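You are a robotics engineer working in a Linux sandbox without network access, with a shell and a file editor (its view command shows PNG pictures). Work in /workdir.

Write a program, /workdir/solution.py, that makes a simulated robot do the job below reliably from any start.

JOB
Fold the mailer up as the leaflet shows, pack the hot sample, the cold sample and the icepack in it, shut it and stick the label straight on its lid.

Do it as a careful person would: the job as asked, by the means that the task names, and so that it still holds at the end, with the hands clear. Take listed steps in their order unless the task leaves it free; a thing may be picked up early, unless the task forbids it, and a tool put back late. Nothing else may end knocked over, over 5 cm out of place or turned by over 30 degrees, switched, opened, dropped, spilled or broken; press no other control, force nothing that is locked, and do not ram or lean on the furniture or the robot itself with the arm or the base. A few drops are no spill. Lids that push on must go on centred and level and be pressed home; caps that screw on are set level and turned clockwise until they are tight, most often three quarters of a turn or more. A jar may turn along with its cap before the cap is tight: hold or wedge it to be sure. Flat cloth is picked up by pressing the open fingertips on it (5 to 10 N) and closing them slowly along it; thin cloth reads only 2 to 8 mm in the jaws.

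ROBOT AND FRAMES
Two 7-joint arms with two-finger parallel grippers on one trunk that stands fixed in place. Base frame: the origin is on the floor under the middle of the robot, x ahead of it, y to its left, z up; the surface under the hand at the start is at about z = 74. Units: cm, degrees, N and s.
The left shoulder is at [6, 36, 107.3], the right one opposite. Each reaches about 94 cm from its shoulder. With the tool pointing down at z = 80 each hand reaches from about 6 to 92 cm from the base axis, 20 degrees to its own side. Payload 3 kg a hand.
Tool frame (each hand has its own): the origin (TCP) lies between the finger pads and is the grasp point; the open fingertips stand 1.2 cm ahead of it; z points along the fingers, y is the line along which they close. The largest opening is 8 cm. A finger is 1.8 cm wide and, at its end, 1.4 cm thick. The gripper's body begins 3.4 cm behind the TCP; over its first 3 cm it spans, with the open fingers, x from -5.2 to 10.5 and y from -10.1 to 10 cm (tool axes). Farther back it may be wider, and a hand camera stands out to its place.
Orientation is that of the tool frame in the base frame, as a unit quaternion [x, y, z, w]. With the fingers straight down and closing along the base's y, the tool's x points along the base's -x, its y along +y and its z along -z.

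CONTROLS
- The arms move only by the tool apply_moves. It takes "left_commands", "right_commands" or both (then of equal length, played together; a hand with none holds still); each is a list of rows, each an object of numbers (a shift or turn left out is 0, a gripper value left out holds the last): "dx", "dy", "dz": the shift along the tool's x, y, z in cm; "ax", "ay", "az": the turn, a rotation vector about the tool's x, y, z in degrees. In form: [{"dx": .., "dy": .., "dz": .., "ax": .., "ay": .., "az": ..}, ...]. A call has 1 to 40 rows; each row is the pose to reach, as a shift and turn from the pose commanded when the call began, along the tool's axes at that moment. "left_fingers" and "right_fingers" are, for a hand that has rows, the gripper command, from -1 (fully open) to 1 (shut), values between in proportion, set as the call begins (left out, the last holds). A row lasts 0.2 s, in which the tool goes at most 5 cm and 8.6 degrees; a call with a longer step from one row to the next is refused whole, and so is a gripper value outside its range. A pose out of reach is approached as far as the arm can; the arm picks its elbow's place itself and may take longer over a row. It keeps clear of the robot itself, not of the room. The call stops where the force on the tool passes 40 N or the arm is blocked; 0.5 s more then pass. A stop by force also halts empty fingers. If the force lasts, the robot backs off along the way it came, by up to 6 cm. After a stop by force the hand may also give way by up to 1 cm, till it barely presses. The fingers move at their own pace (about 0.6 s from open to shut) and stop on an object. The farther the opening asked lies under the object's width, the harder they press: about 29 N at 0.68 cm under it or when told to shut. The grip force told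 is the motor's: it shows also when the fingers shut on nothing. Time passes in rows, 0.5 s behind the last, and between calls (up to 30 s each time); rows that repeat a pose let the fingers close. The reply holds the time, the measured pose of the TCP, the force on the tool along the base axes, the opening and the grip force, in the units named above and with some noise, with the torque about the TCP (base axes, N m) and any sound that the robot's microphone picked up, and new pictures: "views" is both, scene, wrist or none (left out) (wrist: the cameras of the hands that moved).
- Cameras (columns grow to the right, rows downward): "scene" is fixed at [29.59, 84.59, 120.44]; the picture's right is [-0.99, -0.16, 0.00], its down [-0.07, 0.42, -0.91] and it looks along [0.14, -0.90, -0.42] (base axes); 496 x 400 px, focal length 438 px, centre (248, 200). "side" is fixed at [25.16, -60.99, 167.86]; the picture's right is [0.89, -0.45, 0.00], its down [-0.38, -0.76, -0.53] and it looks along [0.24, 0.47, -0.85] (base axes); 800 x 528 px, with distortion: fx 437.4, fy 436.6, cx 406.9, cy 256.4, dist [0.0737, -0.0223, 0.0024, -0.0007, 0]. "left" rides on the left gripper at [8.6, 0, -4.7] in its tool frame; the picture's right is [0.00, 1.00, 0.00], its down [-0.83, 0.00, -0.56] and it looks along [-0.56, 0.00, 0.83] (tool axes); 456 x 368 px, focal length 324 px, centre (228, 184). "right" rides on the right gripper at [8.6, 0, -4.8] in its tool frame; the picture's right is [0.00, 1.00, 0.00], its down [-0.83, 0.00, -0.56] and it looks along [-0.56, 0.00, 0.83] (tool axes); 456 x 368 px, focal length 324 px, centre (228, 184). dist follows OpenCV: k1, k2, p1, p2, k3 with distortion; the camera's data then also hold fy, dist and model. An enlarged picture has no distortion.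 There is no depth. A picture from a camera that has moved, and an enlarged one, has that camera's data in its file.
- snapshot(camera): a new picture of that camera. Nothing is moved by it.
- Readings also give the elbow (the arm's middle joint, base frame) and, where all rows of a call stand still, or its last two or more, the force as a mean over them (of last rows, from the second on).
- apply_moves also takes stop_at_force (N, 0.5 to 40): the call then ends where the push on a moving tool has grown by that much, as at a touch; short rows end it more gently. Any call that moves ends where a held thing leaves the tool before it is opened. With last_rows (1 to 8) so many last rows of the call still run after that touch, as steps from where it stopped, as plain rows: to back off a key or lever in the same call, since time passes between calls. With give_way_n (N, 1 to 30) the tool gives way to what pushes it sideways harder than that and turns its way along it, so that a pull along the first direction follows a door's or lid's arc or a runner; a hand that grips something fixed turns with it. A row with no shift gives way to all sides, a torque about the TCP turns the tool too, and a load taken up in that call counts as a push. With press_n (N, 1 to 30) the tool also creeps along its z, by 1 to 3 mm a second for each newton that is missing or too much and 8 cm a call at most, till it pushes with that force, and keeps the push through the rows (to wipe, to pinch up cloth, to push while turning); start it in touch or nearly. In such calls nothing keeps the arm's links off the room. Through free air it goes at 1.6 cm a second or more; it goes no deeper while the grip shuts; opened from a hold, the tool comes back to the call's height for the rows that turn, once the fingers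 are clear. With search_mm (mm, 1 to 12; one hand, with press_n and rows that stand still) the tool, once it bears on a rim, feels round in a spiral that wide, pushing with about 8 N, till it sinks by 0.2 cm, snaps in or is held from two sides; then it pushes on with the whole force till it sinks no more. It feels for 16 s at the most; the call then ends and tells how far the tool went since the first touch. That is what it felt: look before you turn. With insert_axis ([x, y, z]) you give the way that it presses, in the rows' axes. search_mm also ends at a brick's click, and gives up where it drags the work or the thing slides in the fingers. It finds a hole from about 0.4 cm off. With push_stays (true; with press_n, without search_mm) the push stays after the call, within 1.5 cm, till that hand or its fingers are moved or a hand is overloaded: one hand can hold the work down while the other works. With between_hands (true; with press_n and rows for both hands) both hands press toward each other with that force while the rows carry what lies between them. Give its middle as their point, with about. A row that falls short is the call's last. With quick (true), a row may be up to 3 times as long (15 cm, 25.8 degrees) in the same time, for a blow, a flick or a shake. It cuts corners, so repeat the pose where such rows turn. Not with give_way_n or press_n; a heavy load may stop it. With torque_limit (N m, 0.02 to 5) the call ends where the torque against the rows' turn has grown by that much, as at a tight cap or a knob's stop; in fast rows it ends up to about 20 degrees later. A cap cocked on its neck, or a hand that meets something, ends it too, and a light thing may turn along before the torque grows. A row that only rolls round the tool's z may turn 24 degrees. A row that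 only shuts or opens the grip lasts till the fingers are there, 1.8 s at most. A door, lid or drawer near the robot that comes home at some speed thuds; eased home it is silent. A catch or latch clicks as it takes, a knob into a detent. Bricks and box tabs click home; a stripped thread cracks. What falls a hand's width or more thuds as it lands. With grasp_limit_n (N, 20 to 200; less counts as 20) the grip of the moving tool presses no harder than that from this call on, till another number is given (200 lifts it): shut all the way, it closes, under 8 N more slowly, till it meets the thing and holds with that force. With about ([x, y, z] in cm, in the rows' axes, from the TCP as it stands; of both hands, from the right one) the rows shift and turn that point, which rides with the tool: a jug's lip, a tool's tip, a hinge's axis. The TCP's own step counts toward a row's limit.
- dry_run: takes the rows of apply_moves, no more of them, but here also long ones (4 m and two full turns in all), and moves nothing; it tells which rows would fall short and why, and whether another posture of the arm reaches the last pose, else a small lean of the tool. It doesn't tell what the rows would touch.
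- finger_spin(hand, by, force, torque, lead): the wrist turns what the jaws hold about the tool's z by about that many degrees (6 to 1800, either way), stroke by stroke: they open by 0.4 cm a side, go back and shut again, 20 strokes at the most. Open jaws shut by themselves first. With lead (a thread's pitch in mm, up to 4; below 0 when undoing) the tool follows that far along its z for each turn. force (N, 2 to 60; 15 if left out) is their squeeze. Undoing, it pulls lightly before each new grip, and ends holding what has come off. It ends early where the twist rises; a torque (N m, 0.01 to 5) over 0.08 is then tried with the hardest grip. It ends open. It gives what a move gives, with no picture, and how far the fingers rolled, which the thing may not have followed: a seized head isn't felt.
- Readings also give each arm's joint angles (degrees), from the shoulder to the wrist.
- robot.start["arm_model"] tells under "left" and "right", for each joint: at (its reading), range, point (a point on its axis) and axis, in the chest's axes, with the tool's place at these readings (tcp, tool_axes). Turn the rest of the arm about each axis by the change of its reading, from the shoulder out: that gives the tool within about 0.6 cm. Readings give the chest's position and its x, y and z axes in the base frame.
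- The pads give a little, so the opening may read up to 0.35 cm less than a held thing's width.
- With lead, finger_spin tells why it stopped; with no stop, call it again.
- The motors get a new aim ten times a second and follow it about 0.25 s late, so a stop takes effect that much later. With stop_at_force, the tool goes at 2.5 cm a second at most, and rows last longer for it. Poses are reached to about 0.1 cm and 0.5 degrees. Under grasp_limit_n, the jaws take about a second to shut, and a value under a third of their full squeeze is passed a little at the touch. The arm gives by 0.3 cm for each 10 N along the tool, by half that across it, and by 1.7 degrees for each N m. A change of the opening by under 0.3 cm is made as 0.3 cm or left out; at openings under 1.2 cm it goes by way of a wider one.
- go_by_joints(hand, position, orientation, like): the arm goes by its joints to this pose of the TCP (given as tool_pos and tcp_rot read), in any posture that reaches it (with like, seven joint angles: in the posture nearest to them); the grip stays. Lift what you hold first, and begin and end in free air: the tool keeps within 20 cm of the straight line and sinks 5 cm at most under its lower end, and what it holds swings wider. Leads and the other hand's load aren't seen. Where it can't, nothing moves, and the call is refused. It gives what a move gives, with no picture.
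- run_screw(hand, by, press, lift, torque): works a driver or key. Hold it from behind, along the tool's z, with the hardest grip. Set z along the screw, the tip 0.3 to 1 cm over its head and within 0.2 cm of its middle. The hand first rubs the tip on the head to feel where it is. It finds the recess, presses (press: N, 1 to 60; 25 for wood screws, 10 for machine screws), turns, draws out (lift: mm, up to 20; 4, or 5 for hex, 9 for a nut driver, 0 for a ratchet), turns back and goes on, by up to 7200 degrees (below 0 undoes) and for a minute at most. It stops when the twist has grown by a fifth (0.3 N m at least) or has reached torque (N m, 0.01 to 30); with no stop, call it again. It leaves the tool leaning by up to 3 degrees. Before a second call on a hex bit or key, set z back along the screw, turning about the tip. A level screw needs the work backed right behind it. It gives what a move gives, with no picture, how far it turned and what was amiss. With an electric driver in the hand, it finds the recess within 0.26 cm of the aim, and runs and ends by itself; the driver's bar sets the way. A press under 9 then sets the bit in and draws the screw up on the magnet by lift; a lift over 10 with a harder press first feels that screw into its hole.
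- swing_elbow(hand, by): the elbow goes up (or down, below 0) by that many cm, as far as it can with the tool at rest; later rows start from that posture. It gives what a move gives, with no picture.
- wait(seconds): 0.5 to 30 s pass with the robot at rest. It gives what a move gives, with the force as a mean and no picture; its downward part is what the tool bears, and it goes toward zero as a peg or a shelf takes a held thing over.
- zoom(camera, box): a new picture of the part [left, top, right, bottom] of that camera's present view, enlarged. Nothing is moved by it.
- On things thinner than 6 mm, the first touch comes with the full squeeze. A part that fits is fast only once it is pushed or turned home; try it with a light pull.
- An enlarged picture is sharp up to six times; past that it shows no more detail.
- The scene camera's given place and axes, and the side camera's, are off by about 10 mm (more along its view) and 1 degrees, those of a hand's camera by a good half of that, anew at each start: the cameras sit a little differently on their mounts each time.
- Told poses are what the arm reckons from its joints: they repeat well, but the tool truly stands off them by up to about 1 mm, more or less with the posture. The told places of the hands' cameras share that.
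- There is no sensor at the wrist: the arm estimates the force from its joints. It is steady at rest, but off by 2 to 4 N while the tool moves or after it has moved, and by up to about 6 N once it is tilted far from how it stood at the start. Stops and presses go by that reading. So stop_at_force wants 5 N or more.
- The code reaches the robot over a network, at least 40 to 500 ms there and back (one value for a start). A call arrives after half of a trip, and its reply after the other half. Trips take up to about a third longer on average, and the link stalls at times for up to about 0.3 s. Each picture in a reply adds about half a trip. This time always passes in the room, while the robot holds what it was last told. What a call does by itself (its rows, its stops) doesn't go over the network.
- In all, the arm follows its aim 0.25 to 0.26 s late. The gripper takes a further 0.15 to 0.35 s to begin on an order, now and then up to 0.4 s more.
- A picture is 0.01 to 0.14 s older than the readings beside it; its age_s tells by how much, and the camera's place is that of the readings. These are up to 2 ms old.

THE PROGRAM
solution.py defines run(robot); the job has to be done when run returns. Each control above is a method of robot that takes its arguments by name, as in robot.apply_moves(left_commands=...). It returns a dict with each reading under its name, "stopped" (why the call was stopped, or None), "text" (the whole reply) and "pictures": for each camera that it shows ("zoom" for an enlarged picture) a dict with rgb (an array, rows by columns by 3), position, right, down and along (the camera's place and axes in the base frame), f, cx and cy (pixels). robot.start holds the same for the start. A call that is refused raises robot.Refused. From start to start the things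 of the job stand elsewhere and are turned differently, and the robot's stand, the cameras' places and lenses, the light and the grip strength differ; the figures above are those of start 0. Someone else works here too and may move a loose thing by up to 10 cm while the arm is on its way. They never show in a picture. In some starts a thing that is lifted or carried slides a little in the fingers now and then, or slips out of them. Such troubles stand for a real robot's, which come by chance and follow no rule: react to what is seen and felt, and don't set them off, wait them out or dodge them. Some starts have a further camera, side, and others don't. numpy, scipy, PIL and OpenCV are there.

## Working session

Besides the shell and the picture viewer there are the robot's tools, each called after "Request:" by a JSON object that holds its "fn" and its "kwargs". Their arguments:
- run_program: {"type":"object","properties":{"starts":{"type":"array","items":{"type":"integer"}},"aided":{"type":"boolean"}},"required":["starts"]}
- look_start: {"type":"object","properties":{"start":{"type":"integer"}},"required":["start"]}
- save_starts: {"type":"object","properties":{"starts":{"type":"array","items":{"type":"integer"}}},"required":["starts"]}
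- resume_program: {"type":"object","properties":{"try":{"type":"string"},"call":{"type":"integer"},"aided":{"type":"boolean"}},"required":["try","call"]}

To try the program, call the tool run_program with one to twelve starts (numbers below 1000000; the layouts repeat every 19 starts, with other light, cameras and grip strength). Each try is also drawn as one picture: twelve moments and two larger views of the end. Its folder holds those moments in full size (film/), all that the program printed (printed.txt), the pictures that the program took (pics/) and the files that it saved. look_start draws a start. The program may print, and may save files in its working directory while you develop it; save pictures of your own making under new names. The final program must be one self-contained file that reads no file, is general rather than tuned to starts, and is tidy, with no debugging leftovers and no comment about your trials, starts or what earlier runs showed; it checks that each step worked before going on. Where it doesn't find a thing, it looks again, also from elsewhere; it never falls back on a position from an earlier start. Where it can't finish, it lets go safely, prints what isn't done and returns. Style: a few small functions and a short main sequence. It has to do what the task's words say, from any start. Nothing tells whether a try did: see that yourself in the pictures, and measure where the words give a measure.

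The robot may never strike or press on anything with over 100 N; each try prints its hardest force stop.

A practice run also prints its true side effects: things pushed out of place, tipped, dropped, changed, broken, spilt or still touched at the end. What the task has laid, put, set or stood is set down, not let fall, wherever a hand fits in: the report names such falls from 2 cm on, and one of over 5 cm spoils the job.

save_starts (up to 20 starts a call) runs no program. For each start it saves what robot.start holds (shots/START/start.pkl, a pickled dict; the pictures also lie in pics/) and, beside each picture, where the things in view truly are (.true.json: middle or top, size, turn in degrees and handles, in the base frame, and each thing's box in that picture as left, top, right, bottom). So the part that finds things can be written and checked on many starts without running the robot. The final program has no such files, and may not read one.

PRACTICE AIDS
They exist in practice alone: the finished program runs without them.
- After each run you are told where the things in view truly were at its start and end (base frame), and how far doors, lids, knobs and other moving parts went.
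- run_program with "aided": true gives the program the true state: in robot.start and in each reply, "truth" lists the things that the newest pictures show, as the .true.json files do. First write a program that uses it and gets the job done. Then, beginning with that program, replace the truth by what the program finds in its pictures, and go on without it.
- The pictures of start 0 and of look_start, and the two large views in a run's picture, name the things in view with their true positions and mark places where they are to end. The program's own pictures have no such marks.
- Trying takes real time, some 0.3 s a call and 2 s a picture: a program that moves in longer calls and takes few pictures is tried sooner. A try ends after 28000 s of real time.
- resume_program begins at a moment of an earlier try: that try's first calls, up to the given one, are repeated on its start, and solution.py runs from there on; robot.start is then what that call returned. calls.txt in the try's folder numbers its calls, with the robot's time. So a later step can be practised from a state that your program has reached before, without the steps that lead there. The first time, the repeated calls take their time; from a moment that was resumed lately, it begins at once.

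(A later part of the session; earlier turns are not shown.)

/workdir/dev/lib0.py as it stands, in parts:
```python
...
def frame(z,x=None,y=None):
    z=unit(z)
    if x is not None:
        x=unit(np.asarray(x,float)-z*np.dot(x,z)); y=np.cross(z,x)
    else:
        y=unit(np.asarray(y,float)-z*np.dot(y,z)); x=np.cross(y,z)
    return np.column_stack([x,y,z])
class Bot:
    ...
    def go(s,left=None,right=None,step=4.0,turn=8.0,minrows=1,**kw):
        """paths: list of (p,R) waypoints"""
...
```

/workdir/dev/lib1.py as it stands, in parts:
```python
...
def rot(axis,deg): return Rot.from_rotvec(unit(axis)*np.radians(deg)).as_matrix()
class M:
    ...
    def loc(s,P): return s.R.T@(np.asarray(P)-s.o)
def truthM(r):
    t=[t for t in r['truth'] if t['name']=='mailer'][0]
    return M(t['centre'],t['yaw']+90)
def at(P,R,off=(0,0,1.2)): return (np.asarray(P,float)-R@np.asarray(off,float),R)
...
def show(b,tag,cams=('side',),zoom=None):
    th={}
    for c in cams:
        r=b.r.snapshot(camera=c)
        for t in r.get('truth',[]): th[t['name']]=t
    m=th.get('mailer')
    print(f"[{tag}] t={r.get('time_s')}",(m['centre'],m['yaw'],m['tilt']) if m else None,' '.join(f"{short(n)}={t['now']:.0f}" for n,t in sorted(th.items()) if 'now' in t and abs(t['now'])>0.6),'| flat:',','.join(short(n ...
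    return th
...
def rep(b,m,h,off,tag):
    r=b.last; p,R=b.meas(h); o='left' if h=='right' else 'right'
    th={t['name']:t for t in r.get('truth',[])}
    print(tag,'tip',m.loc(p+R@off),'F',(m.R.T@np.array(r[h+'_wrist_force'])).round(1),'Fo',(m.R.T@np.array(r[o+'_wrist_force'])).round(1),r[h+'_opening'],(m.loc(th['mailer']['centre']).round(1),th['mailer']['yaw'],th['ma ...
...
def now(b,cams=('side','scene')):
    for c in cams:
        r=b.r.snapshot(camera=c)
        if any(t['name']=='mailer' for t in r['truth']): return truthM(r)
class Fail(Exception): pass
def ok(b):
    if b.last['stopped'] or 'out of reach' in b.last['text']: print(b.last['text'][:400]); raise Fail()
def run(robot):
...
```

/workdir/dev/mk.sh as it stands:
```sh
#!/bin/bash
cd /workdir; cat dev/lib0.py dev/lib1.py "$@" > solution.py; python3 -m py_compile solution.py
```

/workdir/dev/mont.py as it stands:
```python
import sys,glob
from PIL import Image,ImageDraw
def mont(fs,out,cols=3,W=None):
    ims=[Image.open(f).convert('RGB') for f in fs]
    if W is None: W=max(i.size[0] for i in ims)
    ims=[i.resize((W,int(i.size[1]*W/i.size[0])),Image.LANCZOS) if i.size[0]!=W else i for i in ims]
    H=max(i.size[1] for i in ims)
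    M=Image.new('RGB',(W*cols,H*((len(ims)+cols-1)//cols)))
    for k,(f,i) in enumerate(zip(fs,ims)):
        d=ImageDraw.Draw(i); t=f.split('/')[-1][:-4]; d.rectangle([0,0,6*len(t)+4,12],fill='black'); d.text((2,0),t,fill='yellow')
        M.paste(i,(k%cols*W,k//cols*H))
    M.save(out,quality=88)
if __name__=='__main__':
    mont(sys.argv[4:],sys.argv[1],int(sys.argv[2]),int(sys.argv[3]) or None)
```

Request:
{"fn": "run_program", "kwargs": {"starts": [16], "aided": true}}

```text
start 16: the program ran to its end; ended at 10 s after 21 calls; force stops 0; side effects: none; picture: runs/026_start16/film.png
truly, at the start (base frame, cm): mailer middle [38.5, -7.3, 74.1], turned -88.0 degrees; hot sample middle [56.5, 29.9, 75.2], turned 12.0 degrees; mailer inside top [38.9, -7.3, 74.3], turned -88.0 degrees; cold sample middle [54.6, 37.1, 75.2], turned 15.0 degrees; icepack middle [52.7, 44.4, 75.2], turned 18.0 degrees; label middle [46.2, -41.2, 81.5], turned -115.0 degrees; sample box leaflet middle [80.9, -15.8, 87.3], turned -105.0 degrees; sample tray middle [54.6, 37.1, 74.4], turned 15.0 degrees; mailer tuck flap middle [65.0, -6.6, 74.1], turned to -0.0 degrees (shut 90.0, open 0.0); mailer right lid wing middle [56.8, -18.4, 74.1], turned to 0.0 degrees (shut 90.0, open 0.0); mailer lid middle [56.4, -6.8, 74.1], turned to -0.0 degrees (shut 90.0, open 0.0); mailer right back ear middle [47.8, -19.7, 74.1], turned to 0.0 degrees (shut 90.0, open 0.0); mailer left inner wall middle [38.0, 13.1, 74.1], turned to 0.0 degrees (shut 90.0, open 0.0); mailer back wall middle [47.6, -7.1, 74.1], turned to -0.0 degrees (shut 90.0, open 0.0); mailer left wall top middle [38.1, 9.7, 74.1], turned to 0.0 degrees (shut 90.0, open 0.0); mailer left back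 ear middle [47.1, 5.5, 74.1], turned to 0.0 degrees (shut 90.0, open 0.0)
truly, at the end (base frame, cm): mailer middle [38.5, -7.3, 74.1], turned -88.0 degrees; hot sample middle [56.5, 29.9, 75.2], turned 12.0 degrees; mailer inside top [38.9, -7.3, 74.3], turned -88.0 degrees; cold sample middle [54.6, 37.1, 75.2], turned 15.0 degrees; icepack middle [52.7, 44.4, 75.2], turned 18.0 degrees; label middle [46.2, -41.2, 81.5], turned -115.0 degrees; mailer front wall middle [29.5, -7.6, 74.1], turned to 0.0 degrees (shut 90.0, open 0.0); mailer left front ear middle [29.3, 5.1, 74.1], turned to -0.0 degrees (shut 90.0, open 0.0); mailer right front ear middle [29.9, -20.2, 74.1], turned to -0.0 degrees (shut 90.0, open 0.0); label feeder middle [49.2, -42.6, 77.7], turned -115.0 degrees; mailer left outer wall middle [38.1, 6.2, 74.1], turned to -0.0 degrees (shut 90.0, open 0.0); mailer left wall top middle [38.1, 9.7, 74.1], turned to 0.0 degrees (shut 90.0, open 0.0); mailer right outer wall middle [38.9, -20.8, 74.1], turned to -0.0 degrees (shut 90.0, open 0.0); mailer left inner wall middle [38.0, 13.1, 74.1], turned to 0.0 degrees (shut 90.0, open 0.0); mailer right wall top middle [39.0, -24.3, 74.1], turned to 0.0 degrees (shut 90.0, open 0.0); mailer back wall middle [47.6, -7.1, 74.1], turned to -0.0 degrees (shut 90.0, open 0.0)
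truly, parts that move: mailer tuck flap turns from 90 (shut) to 0 (open) degrees: -0 at the start, -0 to -0 on the way, -0 at the end; mailer right lid wing turns from 90 (shut) to 0 (open) degrees: 0 at the start, 0 to 0 on the way, 0 at the end; mailer lid turns from 90 (shut) to 0 (open) degrees: -0 at the start, -0 to -0 on the way, -0 at the end; mailer right back ear turns from 90 (shut) to 0 (open) degrees: 0 at the start, 0 to 0 on the way, 0 at the end; mailer left inner wall turns from 90 (shut) to 0 (open) degrees: 0 at the start, 0 to 0 on the way, 0 at the end; mailer back wall turns from 90 (shut) to 0 (open) degrees: -0 at the start, -0 to -0 on the way, -0 at the end; mailer left wall top turns from 90 (shut) to 0 (open) degrees: 0 at the start, 0 to 0 on the way, 0 at the end; mailer left back ear turns from 90 (shut) to 0 (open) degrees: 0 at the start, 0 to 0 on the way, 0 at the end
uld meet the robot's body; short
10 -5 left hand would fall short: row 7, 8, 9, 10, 11, 12, 13, 14, 15, 16, 17, 18, 19 (row 7: the arm would meet the robot's body; short
14 -5 left hand would fall short: row 7, 8, 9, 10, 11, 12, 13, 14, 15, 16, 17, 18, 19 (row 7: the arm would meet the robot's body; short
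18 -5 left hand would fall short: row 7, 8, 9, 10, 11, 12, 13, 14, 15, 16, 17, 18, 19 (row 7: the arm would meet the robot's body; short
22 -5 left hand would fall short: row 9, 10, 11, 12, 13, 14, 15, 16, 17, 18, 19 (row 9: the arm would meet the robot's body; short by 0.
26 -5 left hand would fall short: row 12, 13, 14, 15, 16, 17, 18, 19 (row 12: the arm would meet the robot's body; short by 0.4 cm and 0
10 -15 left hand would fall short: row 7, 8, 9, 10, 11, 12, 13, 14, 15, 16, 17, 18, 19 (row 7: the arm would meet the robot's body; short
-5 30 left hand would fall short: row 8, 9, 10, 11, 12, 13, 14 (row 8: the arm would meet the robot's body; short by 1.2 cm and 0.0 degr
-5 40 left hand would fall short: row 7, 8, 9, 10, 11, 12, 13, 14 (row 7: the arm would meet the robot's body; short by 0.9 cm and 0.0 d
-5 50 left hand would fall short: row 6, 7, 8, 9, 10, 11, 12, 13, 14 (row 6: the arm would meet the robot's body; short by 0.4 cm and 0.
-5 60 left hand would fall short: row 5, 6, 7, 8, 9, 10, 11, 12, 13, 14 (row 5: the arm would meet the robot's body; short by 1.0 cm and
-15 30 left hand would fall short: row 8, 9, 10, 11, 12, 13, 14 (row 8: the arm would meet the robot's body; short by 1.1 cm and 0.0 degr
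-15 40 left hand would fall short: row 7, 8, 9, 10, 11, 12, 13, 14 (row 7: the arm would meet the robot's body; short by 0.9 cm and 0.0 d
-15 50 left hand would fall short: row 6, 7, 8, 9, 10, 11, 12, 13, 14 (row 6: the arm would meet the robot's body; short by 0.4 cm and 0.
-15 60 left hand would fall short: row 5, 6, 7, 8, 9, 10, 11, 12, 13, 14 (row 5: the arm would meet the robot's body; short by 1.0 cm and
5 30 left hand would fall short: row 8, 9, 10, 11, 12, 13, 14 (row 8: the arm would meet the robot's body; short by 1.2 cm and 0.0 degr
5 40 left hand would fall short: row 7, 8, 9, 10, 11, 12, 13, 14 (row 7: the arm would meet the robot's body; short by 0.9 cm and 0.0 d
5 50 left hand would fall short: row 6, 7, 8, 9, 10, 11, 12, 13, 14 (row 6: the arm would meet the robot's body; short by 0.4 cm and 0.
5 60 left hand would fall short: row 5, 6, 7, 8, 9, 10, 11, 12, 13, 14 (row 5: the arm would meet the robot's body; short by 1.0 cm and
```

```bash
cd /workdir; cat runs/026_start16/printed.txt | cut -c1-150
```

```text
5 -5 left hand would fall short: row 7, 8, 9, 10, 11, 12, 13, 14, 15, 16, 17, 18, 19 (row 7: the arm would meet the robot's body; short
10 -5 left hand would fall short: row 7, 8, 9, 10, 11, 12, 13, 14, 15, 16, 17, 18, 19 (row 7: the arm would meet the robot's body; short
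14 -5 left hand would fall short: row 7, 8, 9, 10, 11, 12, 13, 14, 15, 16, 17, 18, 19 (row 7: the arm would meet the robot's body; short
18 -5 left hand would fall short: row 7, 8, 9, 10, 11, 12, 13, 14, 15, 16, 17, 18, 19 (row 7: the arm would meet the robot's body; short
22 -5 left hand would fall short: row 9, 10, 11, 12, 13, 14, 15, 16, 17, 18, 19 (row 9: the arm would meet the robot's body; short by 0.
26 -5 left hand would fall short: row 12, 13, 14, 15, 16, 17, 18, 19 (row 12: the arm would meet the robot's body; short by 0.4 cm and 0
10 -15 left hand would fall short: row 7, 8, 9, 10, 11, 12, 13, 14, 15, 16, 17, 18, 19 (row 7: the arm would meet the robot's body; short
-5 30 left hand would fall short: row 8, 9, 10, 11, 12, 13, 14 (row 8: the arm would meet the robot's body; short by 1.2 cm and 0.0 degr
-5 40 left hand would fall short: row 7, 8, 9, 10, 11, 12, 13, 14 (row 7: the arm would meet the robot's body; short by 0.9 cm and 0.0 d
-5 50 left hand would fall short: row 6, 7, 8, 9, 10, 11, 12, 13, 14 (row 6: the arm would meet the robot's body; short by 0.4 cm and 0.
-5 60 left hand would fall short: row 5, 6, 7, 8, 9, 10, 11, 12, 13, 14 (row 5: the arm would meet the robot's body; short by 1.0 cm and
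-15 30 left hand would fall short: row 8, 9, 10, 11, 12, 13, 14 (row 8: the arm would meet the robot's body; short by 1.1 cm and 0.0 degr
-15 40 left hand would fall short: row 7, 8, 9, 10, 11, 12, 13, 14 (row 7: the arm would meet the robot's body; short by 0.9 cm and 0.0 d
-15 50 left hand would fall short: row 6, 7, 8, 9, 10, 11, 12, 13, 14 (row 6: the arm would meet the robot's body; short by 0.4 cm and 0.
-15 60 left hand would fall short: row 5, 6, 7, 8, 9, 10, 11, 12, 13, 14 (row 5: the arm would meet the robot's body; short by 1.0 cm and
5 30 left hand would fall short: row 8, 9, 10, 11, 12, 13, 14 (row 8: the arm would meet the robot's body; short by 1.2 cm and 0.0 degr
5 40 left hand would fall short: row 7, 8, 9, 10, 11, 12, 13, 14 (row 7: the arm would meet the robot's body; short by 0.9 cm and 0.0 d
5 50 left hand would fall short: row 6, 7, 8, 9, 10, 11, 12, 13, 14 (row 6: the arm would meet the robot's body; short by 0.4 cm and 0.
5 60 left hand would fall short: row 5, 6, 7, 8, 9, 10, 11, 12, 13, 14 (row 5: the arm would meet the robot's body; short by 1.0 cm and
```

```bash
cd /workdir; cat > dev/e27.py <<'EOF'
def main(b):
    robot=b.r; m=truthM(robot.start); XE=23.0; h='left'
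    b.go(right=[(np.array([40,-45,100.]),b.cmd['right'][1])])
    Rd=frame(-Z,x=-m.u); push=m.o[0]-(XE+9.2)
    b.go(left=[at(m.p(31,0,8),Rd),at(m.p(31,0,0.8),Rd)],left_fingers=-1); ok(b)
    b.go(left=[at(m.p(31,0,0.12),Rd)]*2,step=0.2); ok(b)
    b.go(left=[at(m.p(29.3+0.87-push,0,0.12),Rd)],step=1); ok(b)
    b.go(left=[at(m.p(31-push,0,10),Rd)])
    m=now(b); print('now',m.o,m.ang)
    V=3.5
    R0=frame(-Z,x=m.v); sy=np.sign(R0[:,1]@-m.u); DL=1.6
    def T(l): return rot(m.v,-l)@R0
    def pad(u,z,l): return at(m.p(u,V,z),T(l),(0,4*sy,1.2-DL))
    P=lambda t:(rep(b,m,h,(0,sy*b.last['left_opening']/2,1.2-DL),t),print('    T',(m.R.T@np.array(b.last['left_wrist_torque'])).round(2)),ok(b))
    b.go(left=[(m.p(-8,V,12),R0),pad(-13.3,3,17)])
    b.go(left=[pad(-12.7,0,17)],step=1,views='wrist');  P('pre')
    b.go(left=[pad(-12.1,0,17),pad(-12.0,0.6,22),pad(-11.8,1.6,31),pad(-11.6,3.4,44)],step=0.3,turn=3,views='wrist'); P('lift')
    p,R=b.cmd[h]
    b.go(left=[(p,R)]*6,left_fingers=1,views='wrist'); P('closed'); show(b,'closed')
    d=6.3-DL+1.2; u0=m.loc(p+d*R[:,2])[0]
    def pose(th,dz=0.5):
        t=np.radians(th); return (m.p(u0+3-d*np.cos(t),V,0.14+d*np.sin(t)+dz),T(90-th))
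    for th in (60,90):
        b.go(left=[pose(t) for t in range(th-10,th+1,5)],views='wrist'); P(f'at {th}')
    b.go(left=[pose(90)]*5,left_fingers=-1,views='wrist'); P('open'); show(b,'open')
    robot.wait(seconds=10); show(b,'10s')
EOF
dev/mk.sh dev/e27.py
```

```text
(no output)
```

Request:
{"fn": "run_program", "kwargs": {"starts": [16], "aided": true}}

```text
start 16: the program ran to its end; ended at 42 s after 17 calls; force stops 0; side effects: none; picture: runs/027_start16/film.png
truly, at the start (base frame, cm): mailer middle [38.5, -7.3, 74.1], turned -88.0 degrees; hot sample middle [56.5, 29.9, 75.2], turned 12.0 degrees; mailer inside top [38.9, -7.3, 74.3], turned -88.0 degrees; cold sample middle [54.6, 37.1, 75.2], turned 15.0 degrees; icepack middle [52.7, 44.4, 75.2], turned 18.0 degrees; label middle [46.2, -41.2, 81.5], turned -115.0 degrees; sample box leaflet middle [80.9, -15.8, 87.3], turned -105.0 degrees; sample tray middle [54.6, 37.1, 74.4], turned 15.0 degrees; mailer tuck flap middle [65.0, -6.6, 74.1], turned to -0.0 degrees (shut 90.0, open 0.0); mailer right lid wing middle [56.8, -18.4, 74.1], turned to 0.0 degrees (shut 90.0, open 0.0); mailer lid middle [56.4, -6.8, 74.1], turned to -0.0 degrees (shut 90.0, open 0.0); mailer right back ear middle [47.8, -19.7, 74.1], turned to 0.0 degrees (shut 90.0, open 0.0); mailer left inner wall middle [38.0, 13.1, 74.1], turned to 0.0 degrees (shut 90.0, open 0.0); mailer back wall middle [47.6, -7.1, 74.1], turned to -0.0 degrees (shut 90.0, open 0.0); mailer left wall top middle [38.1, 9.7, 74.1], turned to 0.0 degrees (shut 90.0, open 0.0); mailer left back ear middle [47.1, 5.5, 74.1], turned to 0.0 degrees (shut 90.0, open 0.0)
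truly, at the end (base frame, cm): mailer middle [33.4, -7.7, 74.2], turned -89.0 degrees; hot sample middle [56.5, 29.9, 75.2], turned 12.0 degrees; mailer inside top [33.8, -7.7, 74.3], turned -89.0 degrees; cold sample middle [54.6, 37.1, 75.2], turned 15.0 degrees; icepack middle [52.7, 44.4, 75.2], turned 18.0 degrees; label middle [46.2, -41.2, 81.5], turned -115.0 degrees; mailer front wall middle [24.3, -8.0, 74.2], turned to 0.0 degrees (shut 90.0, open 0.0); mailer left outer wall middle [33.0, 5.8, 74.2], turned to 0.0 degrees (shut 90.0, open 0.0); mailer left front ear middle [24.1, 4.6, 74.2], turned to 0.0 degrees (shut 90.0, open 0.0); mailer back wall middle [42.4, -7.5, 74.2], turned to -0.0 degrees (shut 90.0, open 0.0); mailer left wall top middle [32.9, 9.2, 74.2], turned to 0.0 degrees (shut 90.0, open 0.0); mailer left back ear middle [42.0, 5.1, 74.2], turned to 0.0 degrees (shut 90.0, open 0.0); mailer left inner wall middle [32.8, 12.7, 74.2], turned to 0.0 degrees (shut 90.0, open 0.0); mailer right outer wall middle [33.7, -21.2, 74.2], turned to 0.0 degrees (shut 90.0, open 0.0); mailer right front ear middle [24.8, -20.6, 74.2], turned to 0.0 degrees (shut 90.0, open 0.0); mailer right back ear middle [42.6, -20.1, 74.2], turned to 0.0 degrees (shut 90.0, open 0.0)
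truly, parts that move: mailer tuck flap turns from 90 (shut) to 0 (open) degrees: -0 at the start, -0.1 to -0 on the way, -0.1 at the end; mailer right lid wing turns from 90 (shut) to 0 (open) degrees: 0 at the start, 0 to 0 on the way, 0 at the end; mailer lid turns from 90 (shut) to 0 (open) degrees: -0 at the start, -0 to -0 on the way, 0 at the end; mailer right back ear turns from 90 (shut) to 0 (open) degrees: 0 at the start, 0 to 0 on the way, 0 at the end; mailer left inner wall turns from 90 (shut) to 0 (open) degrees: 0 at the start, 0 to 0 on the way, 0 at the end; mailer back wall turns from 90 (shut) to 0 (open) degrees: -0 at the start, -0 to -0 on the way, -0 at the end; mailer left wall top turns from 90 (shut) to 0 (open) degrees: 0 at the start, 0 to 0 on the way, 0 at the end; mailer left back ear turns from 90 (shut) to 0 (open) degrees: 0 at the start, 0 to 0 on the way, 0 at the end
now [32.1 -7.7 74. ] 2.0
pre tip [-12.79   3.47   0.01] F [-0.6 -0.9  2.3] Fo [-1.5 -0.4 -0.6] 8.0 (array([0. , 0. , 0.2]), -88.0, 0)  
    T [ 0.04  0.13 -0.08]
lift tip [-11.65   3.5    3.48] F [1.2 0.9 2.3] Fo [-1.5 -0.2 -0.9] 8.0 (array([ 1.3, -0. ,  0.2]), -89.0, 0)  
    T [-0.1   0.33 -0.17]
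closed tip [-8.77  3.49  6.24] F [1.1 1.  2.3] Fo [-1.5 -0.2 -0.9] 0.0 (array([ 1.3, -0. ,  0.2]), -89.0, 0)  
    T [-0.1   0.32 -0.17]
[closed] t=None ([33.4, -7.7, 74.2], -89.0, 0)  | flat: B,F,Lbe,Lfe,Liw,Low,Lwt,Rfe,Row,Rwt
at 60 tip [-4.55  3.42  6.09] F [0.8 0.7 1.8] Fo [-1.9  3.  -1.3] 0.0 (array([ 1.3, -0. ,  0.2]), -89.0, 0)  
    T [-0.16  0.46 -0.26]
at 90 tip [-1.39  3.47  7.  ] F [-1.8  2.2  1.3] Fo [-2.   1.7 -1.8] 0.0 (array([ 1.3, -0. ,  0.2]), -89.0, 0)  
    T [-0.08 -0.13 -0.24]
open tip [-5.42  3.48  7.  ] F [-1.1  2.7  1.1] Fo [-1.4  1.  -0.8] 8.0 (array([ 1.3, -0. ,  0.2]), -89.0, 0)  
    T [-0.29 -0.06 -0.11]
[open] t=None ([33.4, -7.7, 74.2], -89.0, 0)  | flat: B,F,Lbe,Lfe,Liw,Low,Lwt,Rbe,Rfe,Row
[10s] t=None ([33.4, -7.7, 74.2], -89.0, 0)  | flat: B,F,Lbe,Lfe,Liw,Low,Lwt,Rbe,Rfe,Row
```

```bash
cd /workdir; python3 - <<'EOF'
s=open('dev/e27.py').read()
s=s.replace("""    b.go(left=[(m.p(-8,V,12),R0),pad(-13.3,3,17)])
""","""    RH=frame(-Z,x=-m.u)
    b.go(left=[(m.p(-8,V,12),R0),pad(-13.3,3,17)],right=[at(m.p(20,V,10),RH),at(m.p(20,V,0.9),RH)]); ok(b)
    b.go(right=[at(m.p(20,V,0.08),RH)]*2,step=0.2); ok(b); rep(b,m,'right',(0,0,1.2),'hold')
""").replace("pad(-12.1,0,17),pad(-12.0,0.6,22),pad(-11.8,1.6,31),pad(-11.6,3.4,44)","pad(-11.9,0,17),pad(-11.7,0.6,22),pad(-11.5,1.6,31),pad(-11.2,3.4,44)")
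s=s.replace("    p,R=b.cmd[h]\n","    p,R=b.cmd[h]; show(b,'lifted')\n").replace("    d=6.3-DL","    if b.last['left_opening']<0.03: raise Fail()\n    b.go(right=[at(m.p(20,-20,20),RH)])\n    d=6.3-DL")
open('dev/e27.py','w').write(s)
EOF
dev/mk.sh dev/e27.py
```

```text
(no output)
```

Request:
{"fn": "run_program", "kwargs": {"starts": [16], "aided": true}}

```text
start 16: the program ran to its end; ended at 15 s after 7 calls; force stops 0; side effects: none; picture: runs/028_start16/film.png
truly, at the start (base frame, cm): mailer middle [38.5, -7.3, 74.1], turned -88.0 degrees; hot sample middle [56.5, 29.9, 75.2], turned 12.0 degrees; mailer inside top [38.9, -7.3, 74.3], turned -88.0 degrees; cold sample middle [54.6, 37.1, 75.2], turned 15.0 degrees; icepack middle [52.7, 44.4, 75.2], turned 18.0 degrees; label middle [46.2, -41.2, 81.5], turned -115.0 degrees; sample box leaflet middle [80.9, -15.8, 87.3], turned -105.0 degrees; sample tray middle [54.6, 37.1, 74.4], turned 15.0 degrees; mailer tuck flap middle [65.0, -6.6, 74.1], turned to -0.0 degrees (shut 90.0, open 0.0); mailer right lid wing middle [56.8, -18.4, 74.1], turned to 0.0 degrees (shut 90.0, open 0.0); mailer lid middle [56.4, -6.8, 74.1], turned to -0.0 degrees (shut 90.0, open 0.0); mailer right back ear middle [47.8, -19.7, 74.1], turned to 0.0 degrees (shut 90.0, open 0.0); mailer left inner wall middle [38.0, 13.1, 74.1], turned to 0.0 degrees (shut 90.0, open 0.0); mailer back wall middle [47.6, -7.1, 74.1], turned to -0.0 degrees (shut 90.0, open 0.0); mailer left wall top middle [38.1, 9.7, 74.1], turned to 0.0 degrees (shut 90.0, open 0.0); mailer left back ear middle [47.1, 5.5, 74.1], turned to 0.0 degrees (shut 90.0, open 0.0)
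truly, at the end (base frame, cm): mailer middle [32.1, -7.7, 74.2], turned -88.0 degrees; hot sample middle [56.5, 29.9, 75.2], turned 12.0 degrees; mailer inside top [32.5, -7.7, 74.3], turned -88.0 degrees; cold sample middle [54.6, 37.1, 75.2], turned 15.0 degrees; icepack middle [52.7, 44.4, 75.2], turned 18.0 degrees; label middle [46.2, -41.2, 81.5], turned -115.0 degrees; mailer tuck flap middle [58.6, -6.8, 74.2], turned to -0.1 degrees (shut 90.0, open 0.0); mailer lid middle [50.0, -7.1, 74.2], turned to 0.0 degrees (shut 90.0, open 0.0); sample box leaflet middle [80.9, -15.8, 87.3], turned -105.0 degrees; mailer left lid wing middle [49.7, 4.4, 74.2], turned to 0.0 degrees (shut 90.0, open 0.0); mailer right lid wing middle [50.5, -18.7, 74.2], turned to 0.0 degrees (shut 90.0, open 0.0); label feeder middle [49.2, -42.6, 77.7], turned -115.0 degrees; mailer back wall middle [41.2, -7.4, 74.2], turned to -0.0 degrees (shut 90.0, open 0.0); mailer left back ear middle [40.6, 5.2, 74.2], turned to 0.0 degrees (shut 90.0, open 0.0); mailer right back ear middle [41.4, -20.0, 74.2], turned to 0.0 degrees (shut 90.0, open 0.0); mailer right inner wall middle [32.8, -28.1, 74.2], turned to 0.0 degrees (shut 90.0, open 0.0)
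truly, parts that move: mailer tuck flap turns from 90 (shut) to 0 (open) degrees: -0 at the start, -0.1 to -0 on the way, -0.1 at the end; mailer right lid wing turns from 90 (shut) to 0 (open) degrees: 0 at the start, 0 to 0 on the way, 0 at the end; mailer lid turns from 90 (shut) to 0 (open) degrees: -0 at the start, -0 to -0 on the way, 0 at the end; mailer right back ear turns from 90 (shut) to 0 (open) degrees: 0 at the start, 0 to 0 on the way, 0 at the end; mailer left inner wall turns from 90 (shut) to 0 (open) degrees: 0 at the start, 0 to 0 on the way, 0 at the end; mailer back wall turns from 90 (shut) to 0 (open) degrees: -0 at the start, -0 to -0 on the way, -0 at the end; mailer left wall top turns from 90 (shut) to 0 (open) degrees: 0 at the start, 0 to 0 on the way, 0 at the end; mailer left back ear turns from 90 (shut) to 0 (open) degrees: 0 at the start, 0 to 0 on the way, 0 at the end
now [32.1 -7.7 74. ] 2.0
STOPPED stopped in row 1 (right hand): the arm was blocked; the commanded pose is now the measured one
time_s: 15.4
left_tool_pos: [63.1, -6.5, 85.22]
left_tcp_rot: [-0.017, 1.0, -0.001, -0.001]
left_wrist_force: [0.2, -0.2, 1.7]
left_wrist_torque: [0.02, 0.03, -0.19]
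left_opening: 8.0
left_gripper_force: 0.0
left_joint angles: [28.5, 44.2, 10.0, 86.5, -8.9, 50.1, 43.4]
left_elbow: [29.81, 21.41, 124.31]
right_tool_pos: [39.97, -44.98, 100.0]
right_tcp_rot: [0.002, 1.0, 0.0, 0.001]
right_wrist_forc
ABORT
```

```bash
cd /workdir; cat runs/028_start16/calls.txt | cut -c1-300; python3 dev/mont.py /tmp/m.jpg 2 700 $(ls runs/028_start16/film/* | tail -2)
```

```text
1 2.8 s apply_moves
2 6.3 s apply_moves
3 8.0 s apply_moves
4 10.3 s apply_moves
5 11.5 s apply_moves
6 11.7 s snapshot
7 15.4 s apply_moves
```

View /workdir/runs/028_start16/film.png

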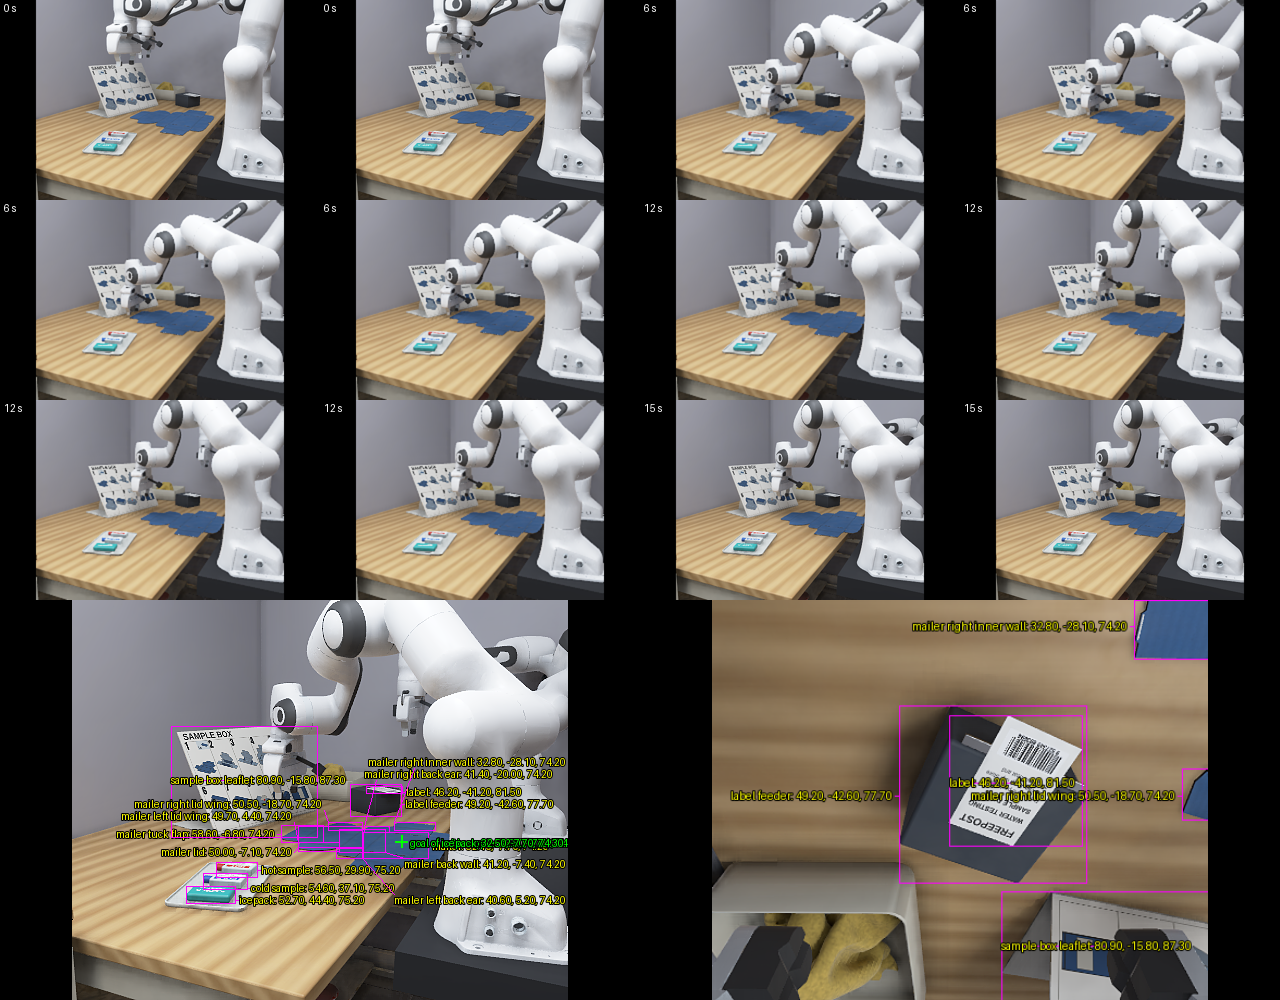

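```bash
cd /workdir; python3 - <<'EOF'
s=open('dev/e27.py').read()
s=s.replace("pad(-13.3,3,17)],right=[","pad(-13.3,3,17)]); ok(b); b.go(right=[")
open('dev/e27.py','w').write(s)
s=open('dev/lib1.py').read()
s=s.replace("print(b.last['text'][:400])","print([l for l in b.last['text'].split('\\n') if len(l)>70 and 'chest' not in l])")
open('dev/lib1.py','w').write(s)
EOF
dev/mk.sh dev/e27.py
```

```text
(no output)
```

Request:
{"fn": "run_program", "kwargs": {"starts": [16], "aided": true}}

```text
start 16: the program ran to its end; ended at 52 s after 21 calls; force stops 0; side effects: none; picture: runs/029_start16/film.png
truly, at the start (base frame, cm): mailer middle [38.5, -7.3, 74.1], turned -88.0 degrees; hot sample middle [56.5, 29.9, 75.2], turned 12.0 degrees; mailer inside top [38.9, -7.3, 74.3], turned -88.0 degrees; cold sample middle [54.6, 37.1, 75.2], turned 15.0 degrees; icepack middle [52.7, 44.4, 75.2], turned 18.0 degrees; label middle [46.2, -41.2, 81.5], turned -115.0 degrees; sample box leaflet middle [80.9, -15.8, 87.3], turned -105.0 degrees; sample tray middle [54.6, 37.1, 74.4], turned 15.0 degrees; mailer tuck flap middle [65.0, -6.6, 74.1], turned to -0.0 degrees (shut 90.0, open 0.0); mailer right lid wing middle [56.8, -18.4, 74.1], turned to 0.0 degrees (shut 90.0, open 0.0); mailer lid middle [56.4, -6.8, 74.1], turned to -0.0 degrees (shut 90.0, open 0.0); mailer right back ear middle [47.8, -19.7, 74.1], turned to 0.0 degrees (shut 90.0, open 0.0); mailer left inner wall middle [38.0, 13.1, 74.1], turned to 0.0 degrees (shut 90.0, open 0.0); mailer back wall middle [47.6, -7.1, 74.1], turned to -0.0 degrees (shut 90.0, open 0.0); mailer left wall top middle [38.1, 9.7, 74.1], turned to 0.0 degrees (shut 90.0, open 0.0);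 mailer left back ear middle [47.1, 5.5, 74.1], turned to 0.0 degrees (shut 90.0, open 0.0)
truly, at the end (base frame, cm): mailer middle [40.1, -7.5, 74.2], turned -88.0 degrees; hot sample middle [56.5, 29.9, 75.2], turned 12.0 degrees; mailer inside top [40.5, -7.4, 74.3], turned -88.0 degrees; cold sample middle [54.6, 37.1, 75.2], turned 15.0 degrees; icepack middle [52.7, 44.4, 75.2], turned 18.0 degrees; label middle [46.2, -41.2, 81.5], turned -115.0 degrees; mailer front wall middle [31.8, -7.7, 76.2], turned to 40.0 degrees (shut 90.0, open 0.0); mailer left front ear middle [31.5, 4.9, 76.1], turned to 0.0 degrees (shut 90.0, open 0.0); mailer left outer wall middle [39.7, 6.0, 74.2], turned to 0.0 degrees (shut 90.0, open 0.0); mailer right front ear middle [32.3, -20.3, 76.1], turned to 0.0 degrees (shut 90.0, open 0.0); mailer left wall top middle [39.6, 9.5, 74.2], turned to 0.1 degrees (shut 90.0, open 0.0); mailer back wall middle [49.2, -7.2, 74.2], turned to -0.1 degrees (shut 90.0, open 0.0); mailer right outer wall middle [40.5, -20.9, 74.2], turned to 0.0 degrees (shut 90.0, open 0.0); mailer left inner wall middle [39.5, 12.9, 74.2], turned to 0.1 degrees (shut 90.0, open 0.0); mailer left back ear middle [48.6, 5.4, 74.2], turned to 0.0 degrees (shut 90.0, open 0.0); mailer right back ear middle [49.4, -19.8, 74.2], turned to 0.1 degrees (shut 90.0, open 0.0)
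truly, parts that move: mailer tuck flap turns from 90 (shut) to 0 (open) degrees: -0 at the start, -0.1 to 0.2 on the way, 0.2 at the end; mailer right lid wing turns from 90 (shut) to 0 (open) degrees: 0 at the start, 0 to 0.2 on the way, 0.2 at the end; mailer lid turns from 90 (shut) to 0 (open) degrees: -0 at the start, -0 to 4.9 on the way, 4.2 at the end; mailer right back ear turns from 90 (shut) to 0 (open) degrees: 0 at the start, 0 to 0.1 on the way, 0.1 at the end; mailer left inner wall turns from 90 (shut) to 0 (open) degrees: 0 at the start, 0 to 0.1 on the way, 0.1 at the end; mailer back wall turns from 90 (shut) to 0 (open) degrees: -0 at the start, -0.1 to 7.3 on the way, -0.1 at the end; mailer left wall top turns from 90 (shut) to 0 (open) degrees: 0 at the start, 0 to 0.1 on the way, 0.1 at the end; mailer left back ear turns from 90 (shut) to 0 (open) degrees: 0 at the start, 0 to 0 on the way, 0 at the end
now [32.1 -7.8 74. ] 2.0
hold tip [19.99  3.55  0.31] F [-3.8 -0.1  4.6] Fo [-1.1  0.9  1.2] 8.0 (array([0. , 0. , 0.2]), -88.0, 0)  
pre tip [-12.77   3.41   0.05] F [ 0.2 -0.1  1.3] Fo [-3.1  0.2  4. ] 8.0 (array([0. , 0. , 0.2]), -88.0, 0)  
    T [-0.01  0.15  0.03]
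lift tip [-11.31   3.49   3.44] F [-2.2  2.   0.9] Fo [ 1.5 -0.5  2.5] 8.0 (array([ 0.7, -0. ,  1.6]), -88.0, 9) B=4.3 F=0.8 lid=4.9 
    T [-0.21  0.49 -0.34]
[lifted] t=None ([32.8, -7.8, 75.6], -88.0, 9) B=4 F=1 lid=5 | flat: Lbe,Lfe,Lwing,Low,Rfe,Rwing,tuck
closed tip [-8.11  3.51  6.12] F [4.2 1.1 1.6] Fo [-2.5 -2.1  5.6] 0.28 (array([ 1.5, -0.1,  1.8]), -88.0, 11) B=7.1 F=29.2 Lwing=0.3 Low=-0.4 lid=4.2 
    T [-0.02 -0.11 -0.16]
[closed] t=None ([33.6, -7.8, 75.8], -88.0, 11) B=7 F=29 lid=4 | flat: Lbe,Lfe,Lwing,Low,Rfe,Rwing,tuck
at 60 tip [-4.21  3.43  6.08] F [1.  1.5 2.7] Fo [-0.5  0.1 -0.1] 0.24 (array([ 4.4, -0.1,  1.1]), -88.0, 8) B=6.8 F=49.5 Low=-0.4 Row=-0.4 
    T [-0.05  0.21 -0.47]
at 90 tip [-1.09  3.54  7.01] F [0.  0.  1.3] Fo [-1.   0.2  0.3] 0.24 (array([5. , 0. , 1.2]), -88.0, 8) B=6.1 F=80.3 Low=-0.4 Row=-0.4 
    T [ 0.05 -0.26 -0.14]
open tip [-5.    3.5   6.99] F [0.5 0.5 0.8] Fo [-0.1  0.6  0.8] 8.0 (array([8. , 0. , 0.2]), -88.0, 0) F=40.0 
    T [ 0.08  0.06 -0.06]
[open] t=None ([40.1, -7.5, 74.2], -88.0, 0) F=40 | flat: B,Lbe,Lfe,Liw,Low,Lwt,Rbe,Rfe,Row
[10s] t=None ([40.1, -7.5, 74.2], -88.0, 0) F=40 | flat: B,Lbe,Lfe,Liw,Low,Lwt,Rbe,Rfe,Row
```

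```bash
cd /workdir; cat runs/029_start16/calls.txt | tail -5; cat > dev/e30.py <<'EOF'
def ang(b,name,cams=('side','scene','left')):
    for c in cams:
        for t in b.r.snapshot(camera=c)['truth']:
            if t['name']==name: return t['now']
def main(b):
    robot=b.r; h='left'; V=3.5
    p,R=b.cmd[h]; b.go(left=[(p+5*Z,R)],left_fingers=-0.3)
    for top,back in ((60,45),(90,60),(105,70),(120,85),(130,90)):
        m=now(b); th=ang(b,'mailer front wall'); print('rest',th,m.o,m.ang)
        R0=frame(-Z,x=m.v)
        def pose(th,d=5.6,dz=0.15):
            t=np.radians(th); return (m.p(-5.9-d*np.cos(t),V,0.14+d*np.sin(t)+dz),rot(m.v,th-90)@R0)
        t0=max(th,54); back=max(back,54)
        b.go(left=[pose(t0,10),pose(t0)],step=2); ok(b)
        b.go(left=[pose(t0)]*5,left_fingers=1); T0=np.array(b.last['left_wrist_torque'])
        b.go(left=[pose(t) for t in np.linspace(t0,top,8)],views='wrist'); ok(b); rep(b,m,h,(0,0,0),f'at {top}'); print('  T',(m.R.T@(b.last['left_wrist_torque']-T0)).round(2))
        b.go(left=[pose(t) for t in np.linspace(top,back,8)]); ok(b)
        b.go(left=[pose(back)]*4,left_fingers=-0.3)
        b.go(left=[pose(back,11)])
    m=now(b); th=ang(b,'mailer front wall'); print('rest',th,m.o,m.ang)
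    robot.wait(seconds=30); print('30s',ang(b,'mailer front wall'))
EOF
dev/mk.sh dev/e30.py
```

```text
17 37.5 s apply_moves
18 40.6 s apply_moves
19 40.9 s snapshot
20 51.6 s wait
21 51.8 s snapshot
```

Request:
{"fn": "resume_program", "kwargs": {"try": "029_start16", "call": 20, "aided": true}}

```text
start 16: the program ran to its end; ended at 150 s after 45 calls; force stops 0; side effects: none; picture: runs/030_start16/film.png
truly, at the start (base frame, cm): mailer middle [38.5, -7.3, 74.1], turned -88.0 degrees; hot sample middle [56.5, 29.9, 75.2], turned 12.0 degrees; mailer inside top [38.9, -7.3, 74.3], turned -88.0 degrees; cold sample middle [54.6, 37.1, 75.2], turned 15.0 degrees; icepack middle [52.7, 44.4, 75.2], turned 18.0 degrees; label middle [46.2, -41.2, 81.5], turned -115.0 degrees; sample box leaflet middle [80.9, -15.8, 87.3], turned -105.0 degrees; sample tray middle [54.6, 37.1, 74.4], turned 15.0 degrees; mailer tuck flap middle [65.0, -6.6, 74.1], turned to -0.0 degrees (shut 90.0, open 0.0); mailer right lid wing middle [56.8, -18.4, 74.1], turned to 0.0 degrees (shut 90.0, open 0.0); mailer lid middle [56.4, -6.8, 74.1], turned to -0.0 degrees (shut 90.0, open 0.0); mailer right back ear middle [47.8, -19.7, 74.1], turned to 0.0 degrees (shut 90.0, open 0.0); mailer left inner wall middle [38.0, 13.1, 74.1], turned to 0.0 degrees (shut 90.0, open 0.0); mailer back wall middle [47.6, -7.1, 74.1], turned to -0.0 degrees (shut 90.0, open 0.0); mailer left wall top middle [38.1, 9.7, 74.1], turned to 0.0 degrees (shut 90.0, open 0.0); mailer left back ear middle [47.1, 5.5, 74.1], turned to 0.0 degrees (shut 90.0, open 0.0)
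truly, at the end (base frame, cm): mailer middle [42.6, -7.2, 74.2], turned -88.0 degrees; hot sample middle [56.5, 29.9, 75.2], turned 12.0 degrees; mailer inside top [43.0, -7.2, 74.3], turned -88.0 degrees; cold sample middle [54.6, 37.1, 75.2], turned 15.0 degrees; icepack middle [52.7, 44.4, 75.2], turned 18.0 degrees; label middle [46.2, -41.2, 81.5], turned -115.0 degrees; mailer front wall middle [35.5, -7.5, 77.0], turned to 67.4 degrees (shut 90.0, open 0.0); mailer left front ear middle [35.1, 5.1, 76.9], turned to 0.0 degrees (shut 90.0, open 0.0); mailer left outer wall middle [42.2, 6.3, 74.2], turned to 0.1 degrees (shut 90.0, open 0.0); mailer right front ear middle [36.0, -20.1, 76.9], turned to 0.0 degrees (shut 90.0, open 0.0); mailer left wall top middle [42.1, 9.7, 74.2], turned to 0.1 degrees (shut 90.0, open 0.0); mailer back wall middle [51.7, -6.9, 74.1], turned to 0.0 degrees (shut 90.0, open 0.0); mailer left back ear middle [51.1, 5.7, 74.2], turned to 0.2 degrees (shut 90.0, open 0.0); mailer left inner wall middle [41.9, 13.2, 74.2], turned to 0.1 degrees (shut 90.0, open 0.0); mailer right outer wall middle [43.1, -20.7, 74.2], turned to 0.2 degrees (shut 90.0, open 0.0); mailer right back ear middle [52.0, -19.5, 74.2], turned to 0.3 degrees (shut 90.0, open 0.0)
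truly, parts that move: mailer tuck flap turns from 90 (shut) to 0 (open) degrees: -0 at the start, -0.1 to 0.2 on the way, 0.2 at the end; mailer right lid wing turns from 90 (shut) to 0 (open) degrees: 0 at the start, 0 to 0.3 on the way, 0.3 at the end; mailer lid turns from 90 (shut) to 0 (open) degrees: -0 at the start, -0 to 4.9 on the way, 4.2 at the end; mailer right back ear turns from 90 (shut) to 0 (open) degrees: 0 at the start, 0 to 0.3 on the way, 0.3 at the end; mailer left inner wall turns from 90 (shut) to 0 (open) degrees: 0 at the start, 0 to 0.1 on the way, 0.1 at the end; mailer back wall turns from 90 (shut) to 0 (open) degrees: -0 at the start, -0.1 to 7.3 on the way, 0 at the end; mailer left wall top turns from 90 (shut) to 0 (open) degrees: 0 at the start, 0 to 0.1 on the way, 0.1 at the end; mailer left back ear turns from 90 (shut) to 0 (open) degrees: 0 at the start, 0 to 0.2 on the way, 0.2 at the end
rest 40.0 [40.1 -7.5 74. ] 2.0
at 60 tip [-8.6   3.45  5.34] F [0.5 4.  8.6] Fo [ 0.3  0.4 -0.6] 0.28 (array([1. , 0.1, 0.1]), -88.0, 0) F=53.7 
  T [-0.09 -0.21 -0.04]
rest 40.1 [41.1 -7.4 74. ] 2.0
at 90 tip [-5.72  3.49  6.41] F [-2.4  4.7 16.4] Fo [-0.7  0.6  0.5] 0.28 (array([ 0.7, -0. ,  0.1]), -88.0, 0) F=85.2 
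  T [-0.33 -0.37  0.08]
rest 43.4 [41.9 -7.4 74. ] 2.0
at 105 tip [-4.38  3.5   5.75] F [-1.2  0.4  2.6] Fo [-1.   0.8 -0.7] 0.26 (array([0.2, 0.1, 0.2]), -88.0, 0) F=103.6 
  T [ 0.44 -0.28  0.25]
rest 52.0 [42.2 -7.3 74. ] 2.0
at 120 tip [-3.05  3.49  5.1 ] F [0.5 1.6 2.5] Fo [-2.   0.6 -0.8] 0.28 (array([ 0.1, -0. ,  0.2]), -88.0, 0) F=119.3 Rbe=0.3 
  T [-0.24 -0.46  0.22]
rest 60.6 [42.5 -7.3 74. ] 2.0
at 130 tip [-2.25  3.53  4.57] F [0.5 0.8 1.1] Fo [-1.2  0.8 -0.1] 0.28 (array([0.1, 0.1, 0.2]), -88.0, 0) F=129.3 Rbe=0.3 
  T [ 0.41 -0.32  0.2 ]
rest 67.4 [42.6 -7.2 74. ] 2.0
30s 67.4
```

```bash
cd /workdir; tail -4 runs/030_start16/calls.txt; cat >> dev/lib1.py <<'EOF'
def ang(b,name,cams=('side','scene','left','right')):
    for c in cams:
        for t in b.r.snapshot(camera=c)['truth']:
            if t['name']=='mailer '+name: return t['now']
EOF
cat > dev/e31.py <<'EOF'
def main(b):
    robot=b.r; h='left'; V=3.5
    def cycle(top,back,hold):
        m=now(b); th=ang(b,'front wall'); print('rest',th,m.o,m.ang)
        R0=frame(-Z,x=m.v)
        def pose(th,d=5.6,dz=0.2):
            t=np.radians(th); return (m.p(-5.9-d*np.cos(t),V,0.14+d*np.sin(t)+dz),rot(m.v,th-90)@R0)
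        t0=max(th,54)
        b.go(left=[pose(t0,10),pose(t0)],step=2); ok(b)
        b.go(left=[pose(t0)]*5,left_fingers=1); T0=np.array(b.last['left_wrist_torque'])
        b.go(left=[pose(t) for t in np.linspace(t0,top,8)]); ok(b)
        for i in range(hold): robot.wait(seconds=30)
        print('  at',ang(b,'front wall'))
        b.go(left=[pose(t) for t in np.linspace(top,back,8)]); ok(b)
        b.go(left=[pose(back)]*4,left_fingers=-0.3)
        b.go(left=[pose(back,11)])
    cycle(128,70,2)
    m=now(b); th=ang(b,'front wall'); print('rest after 60 s',th,m.o,m.ang)
    RH=rot(m.v,15)@frame(-Z,x=-m.u)
    b.go(right=[at(m.p(20,V,10),RH),at(m.p(20,V,1.2),RH)]); ok(b)
    b.go(right=[at(m.p(20,V,0.1),RH)]*2,step=0.2); ok(b); rep(b,m,'right',(0,0,1.2),'hold')
    R0=frame(-Z,x=m.v); sy=np.sign(R0[:,1]@m.u)
    def push(th,d=4.3):
        t=np.radians(th); n=np.array([np.sin(t),0,np.cos(t)]); c=np.array([-5.9-d*np.cos(t),V,0.14+d*np.sin(t)])-0.14*n
        lean=np.clip(th-100,-35,0)
        return at(m.p(*c),rot(m.v,lean)@R0,(0,1.4*sy,1.2))
    p,R=push(55)
    b.go(left=[(p+8*Z-3*m.u,R),(p,R)],left_fingers=1); ok(b)
    t0=55
    for top in (150,165,178):
        b.go(left=[push(t) for t in np.arange(t0,top+1,4)]+[push(top)],views='wrist'); rep(b,m,h,(0,1.4*sy,1.2),f'at {top}'); ok(b); print('  at',ang(b,'front wall'))
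        b.go(left=[push(t) for t in np.arange(top,60,-6)]); t0=66
        print('rest',ang(b,'front wall'))
EOF
dev/mk.sh dev/e31.py
```

```text
62 118.6 s snapshot
63 118.8 s snapshot
64 149.6 s wait
65 149.8 s snapshot
```

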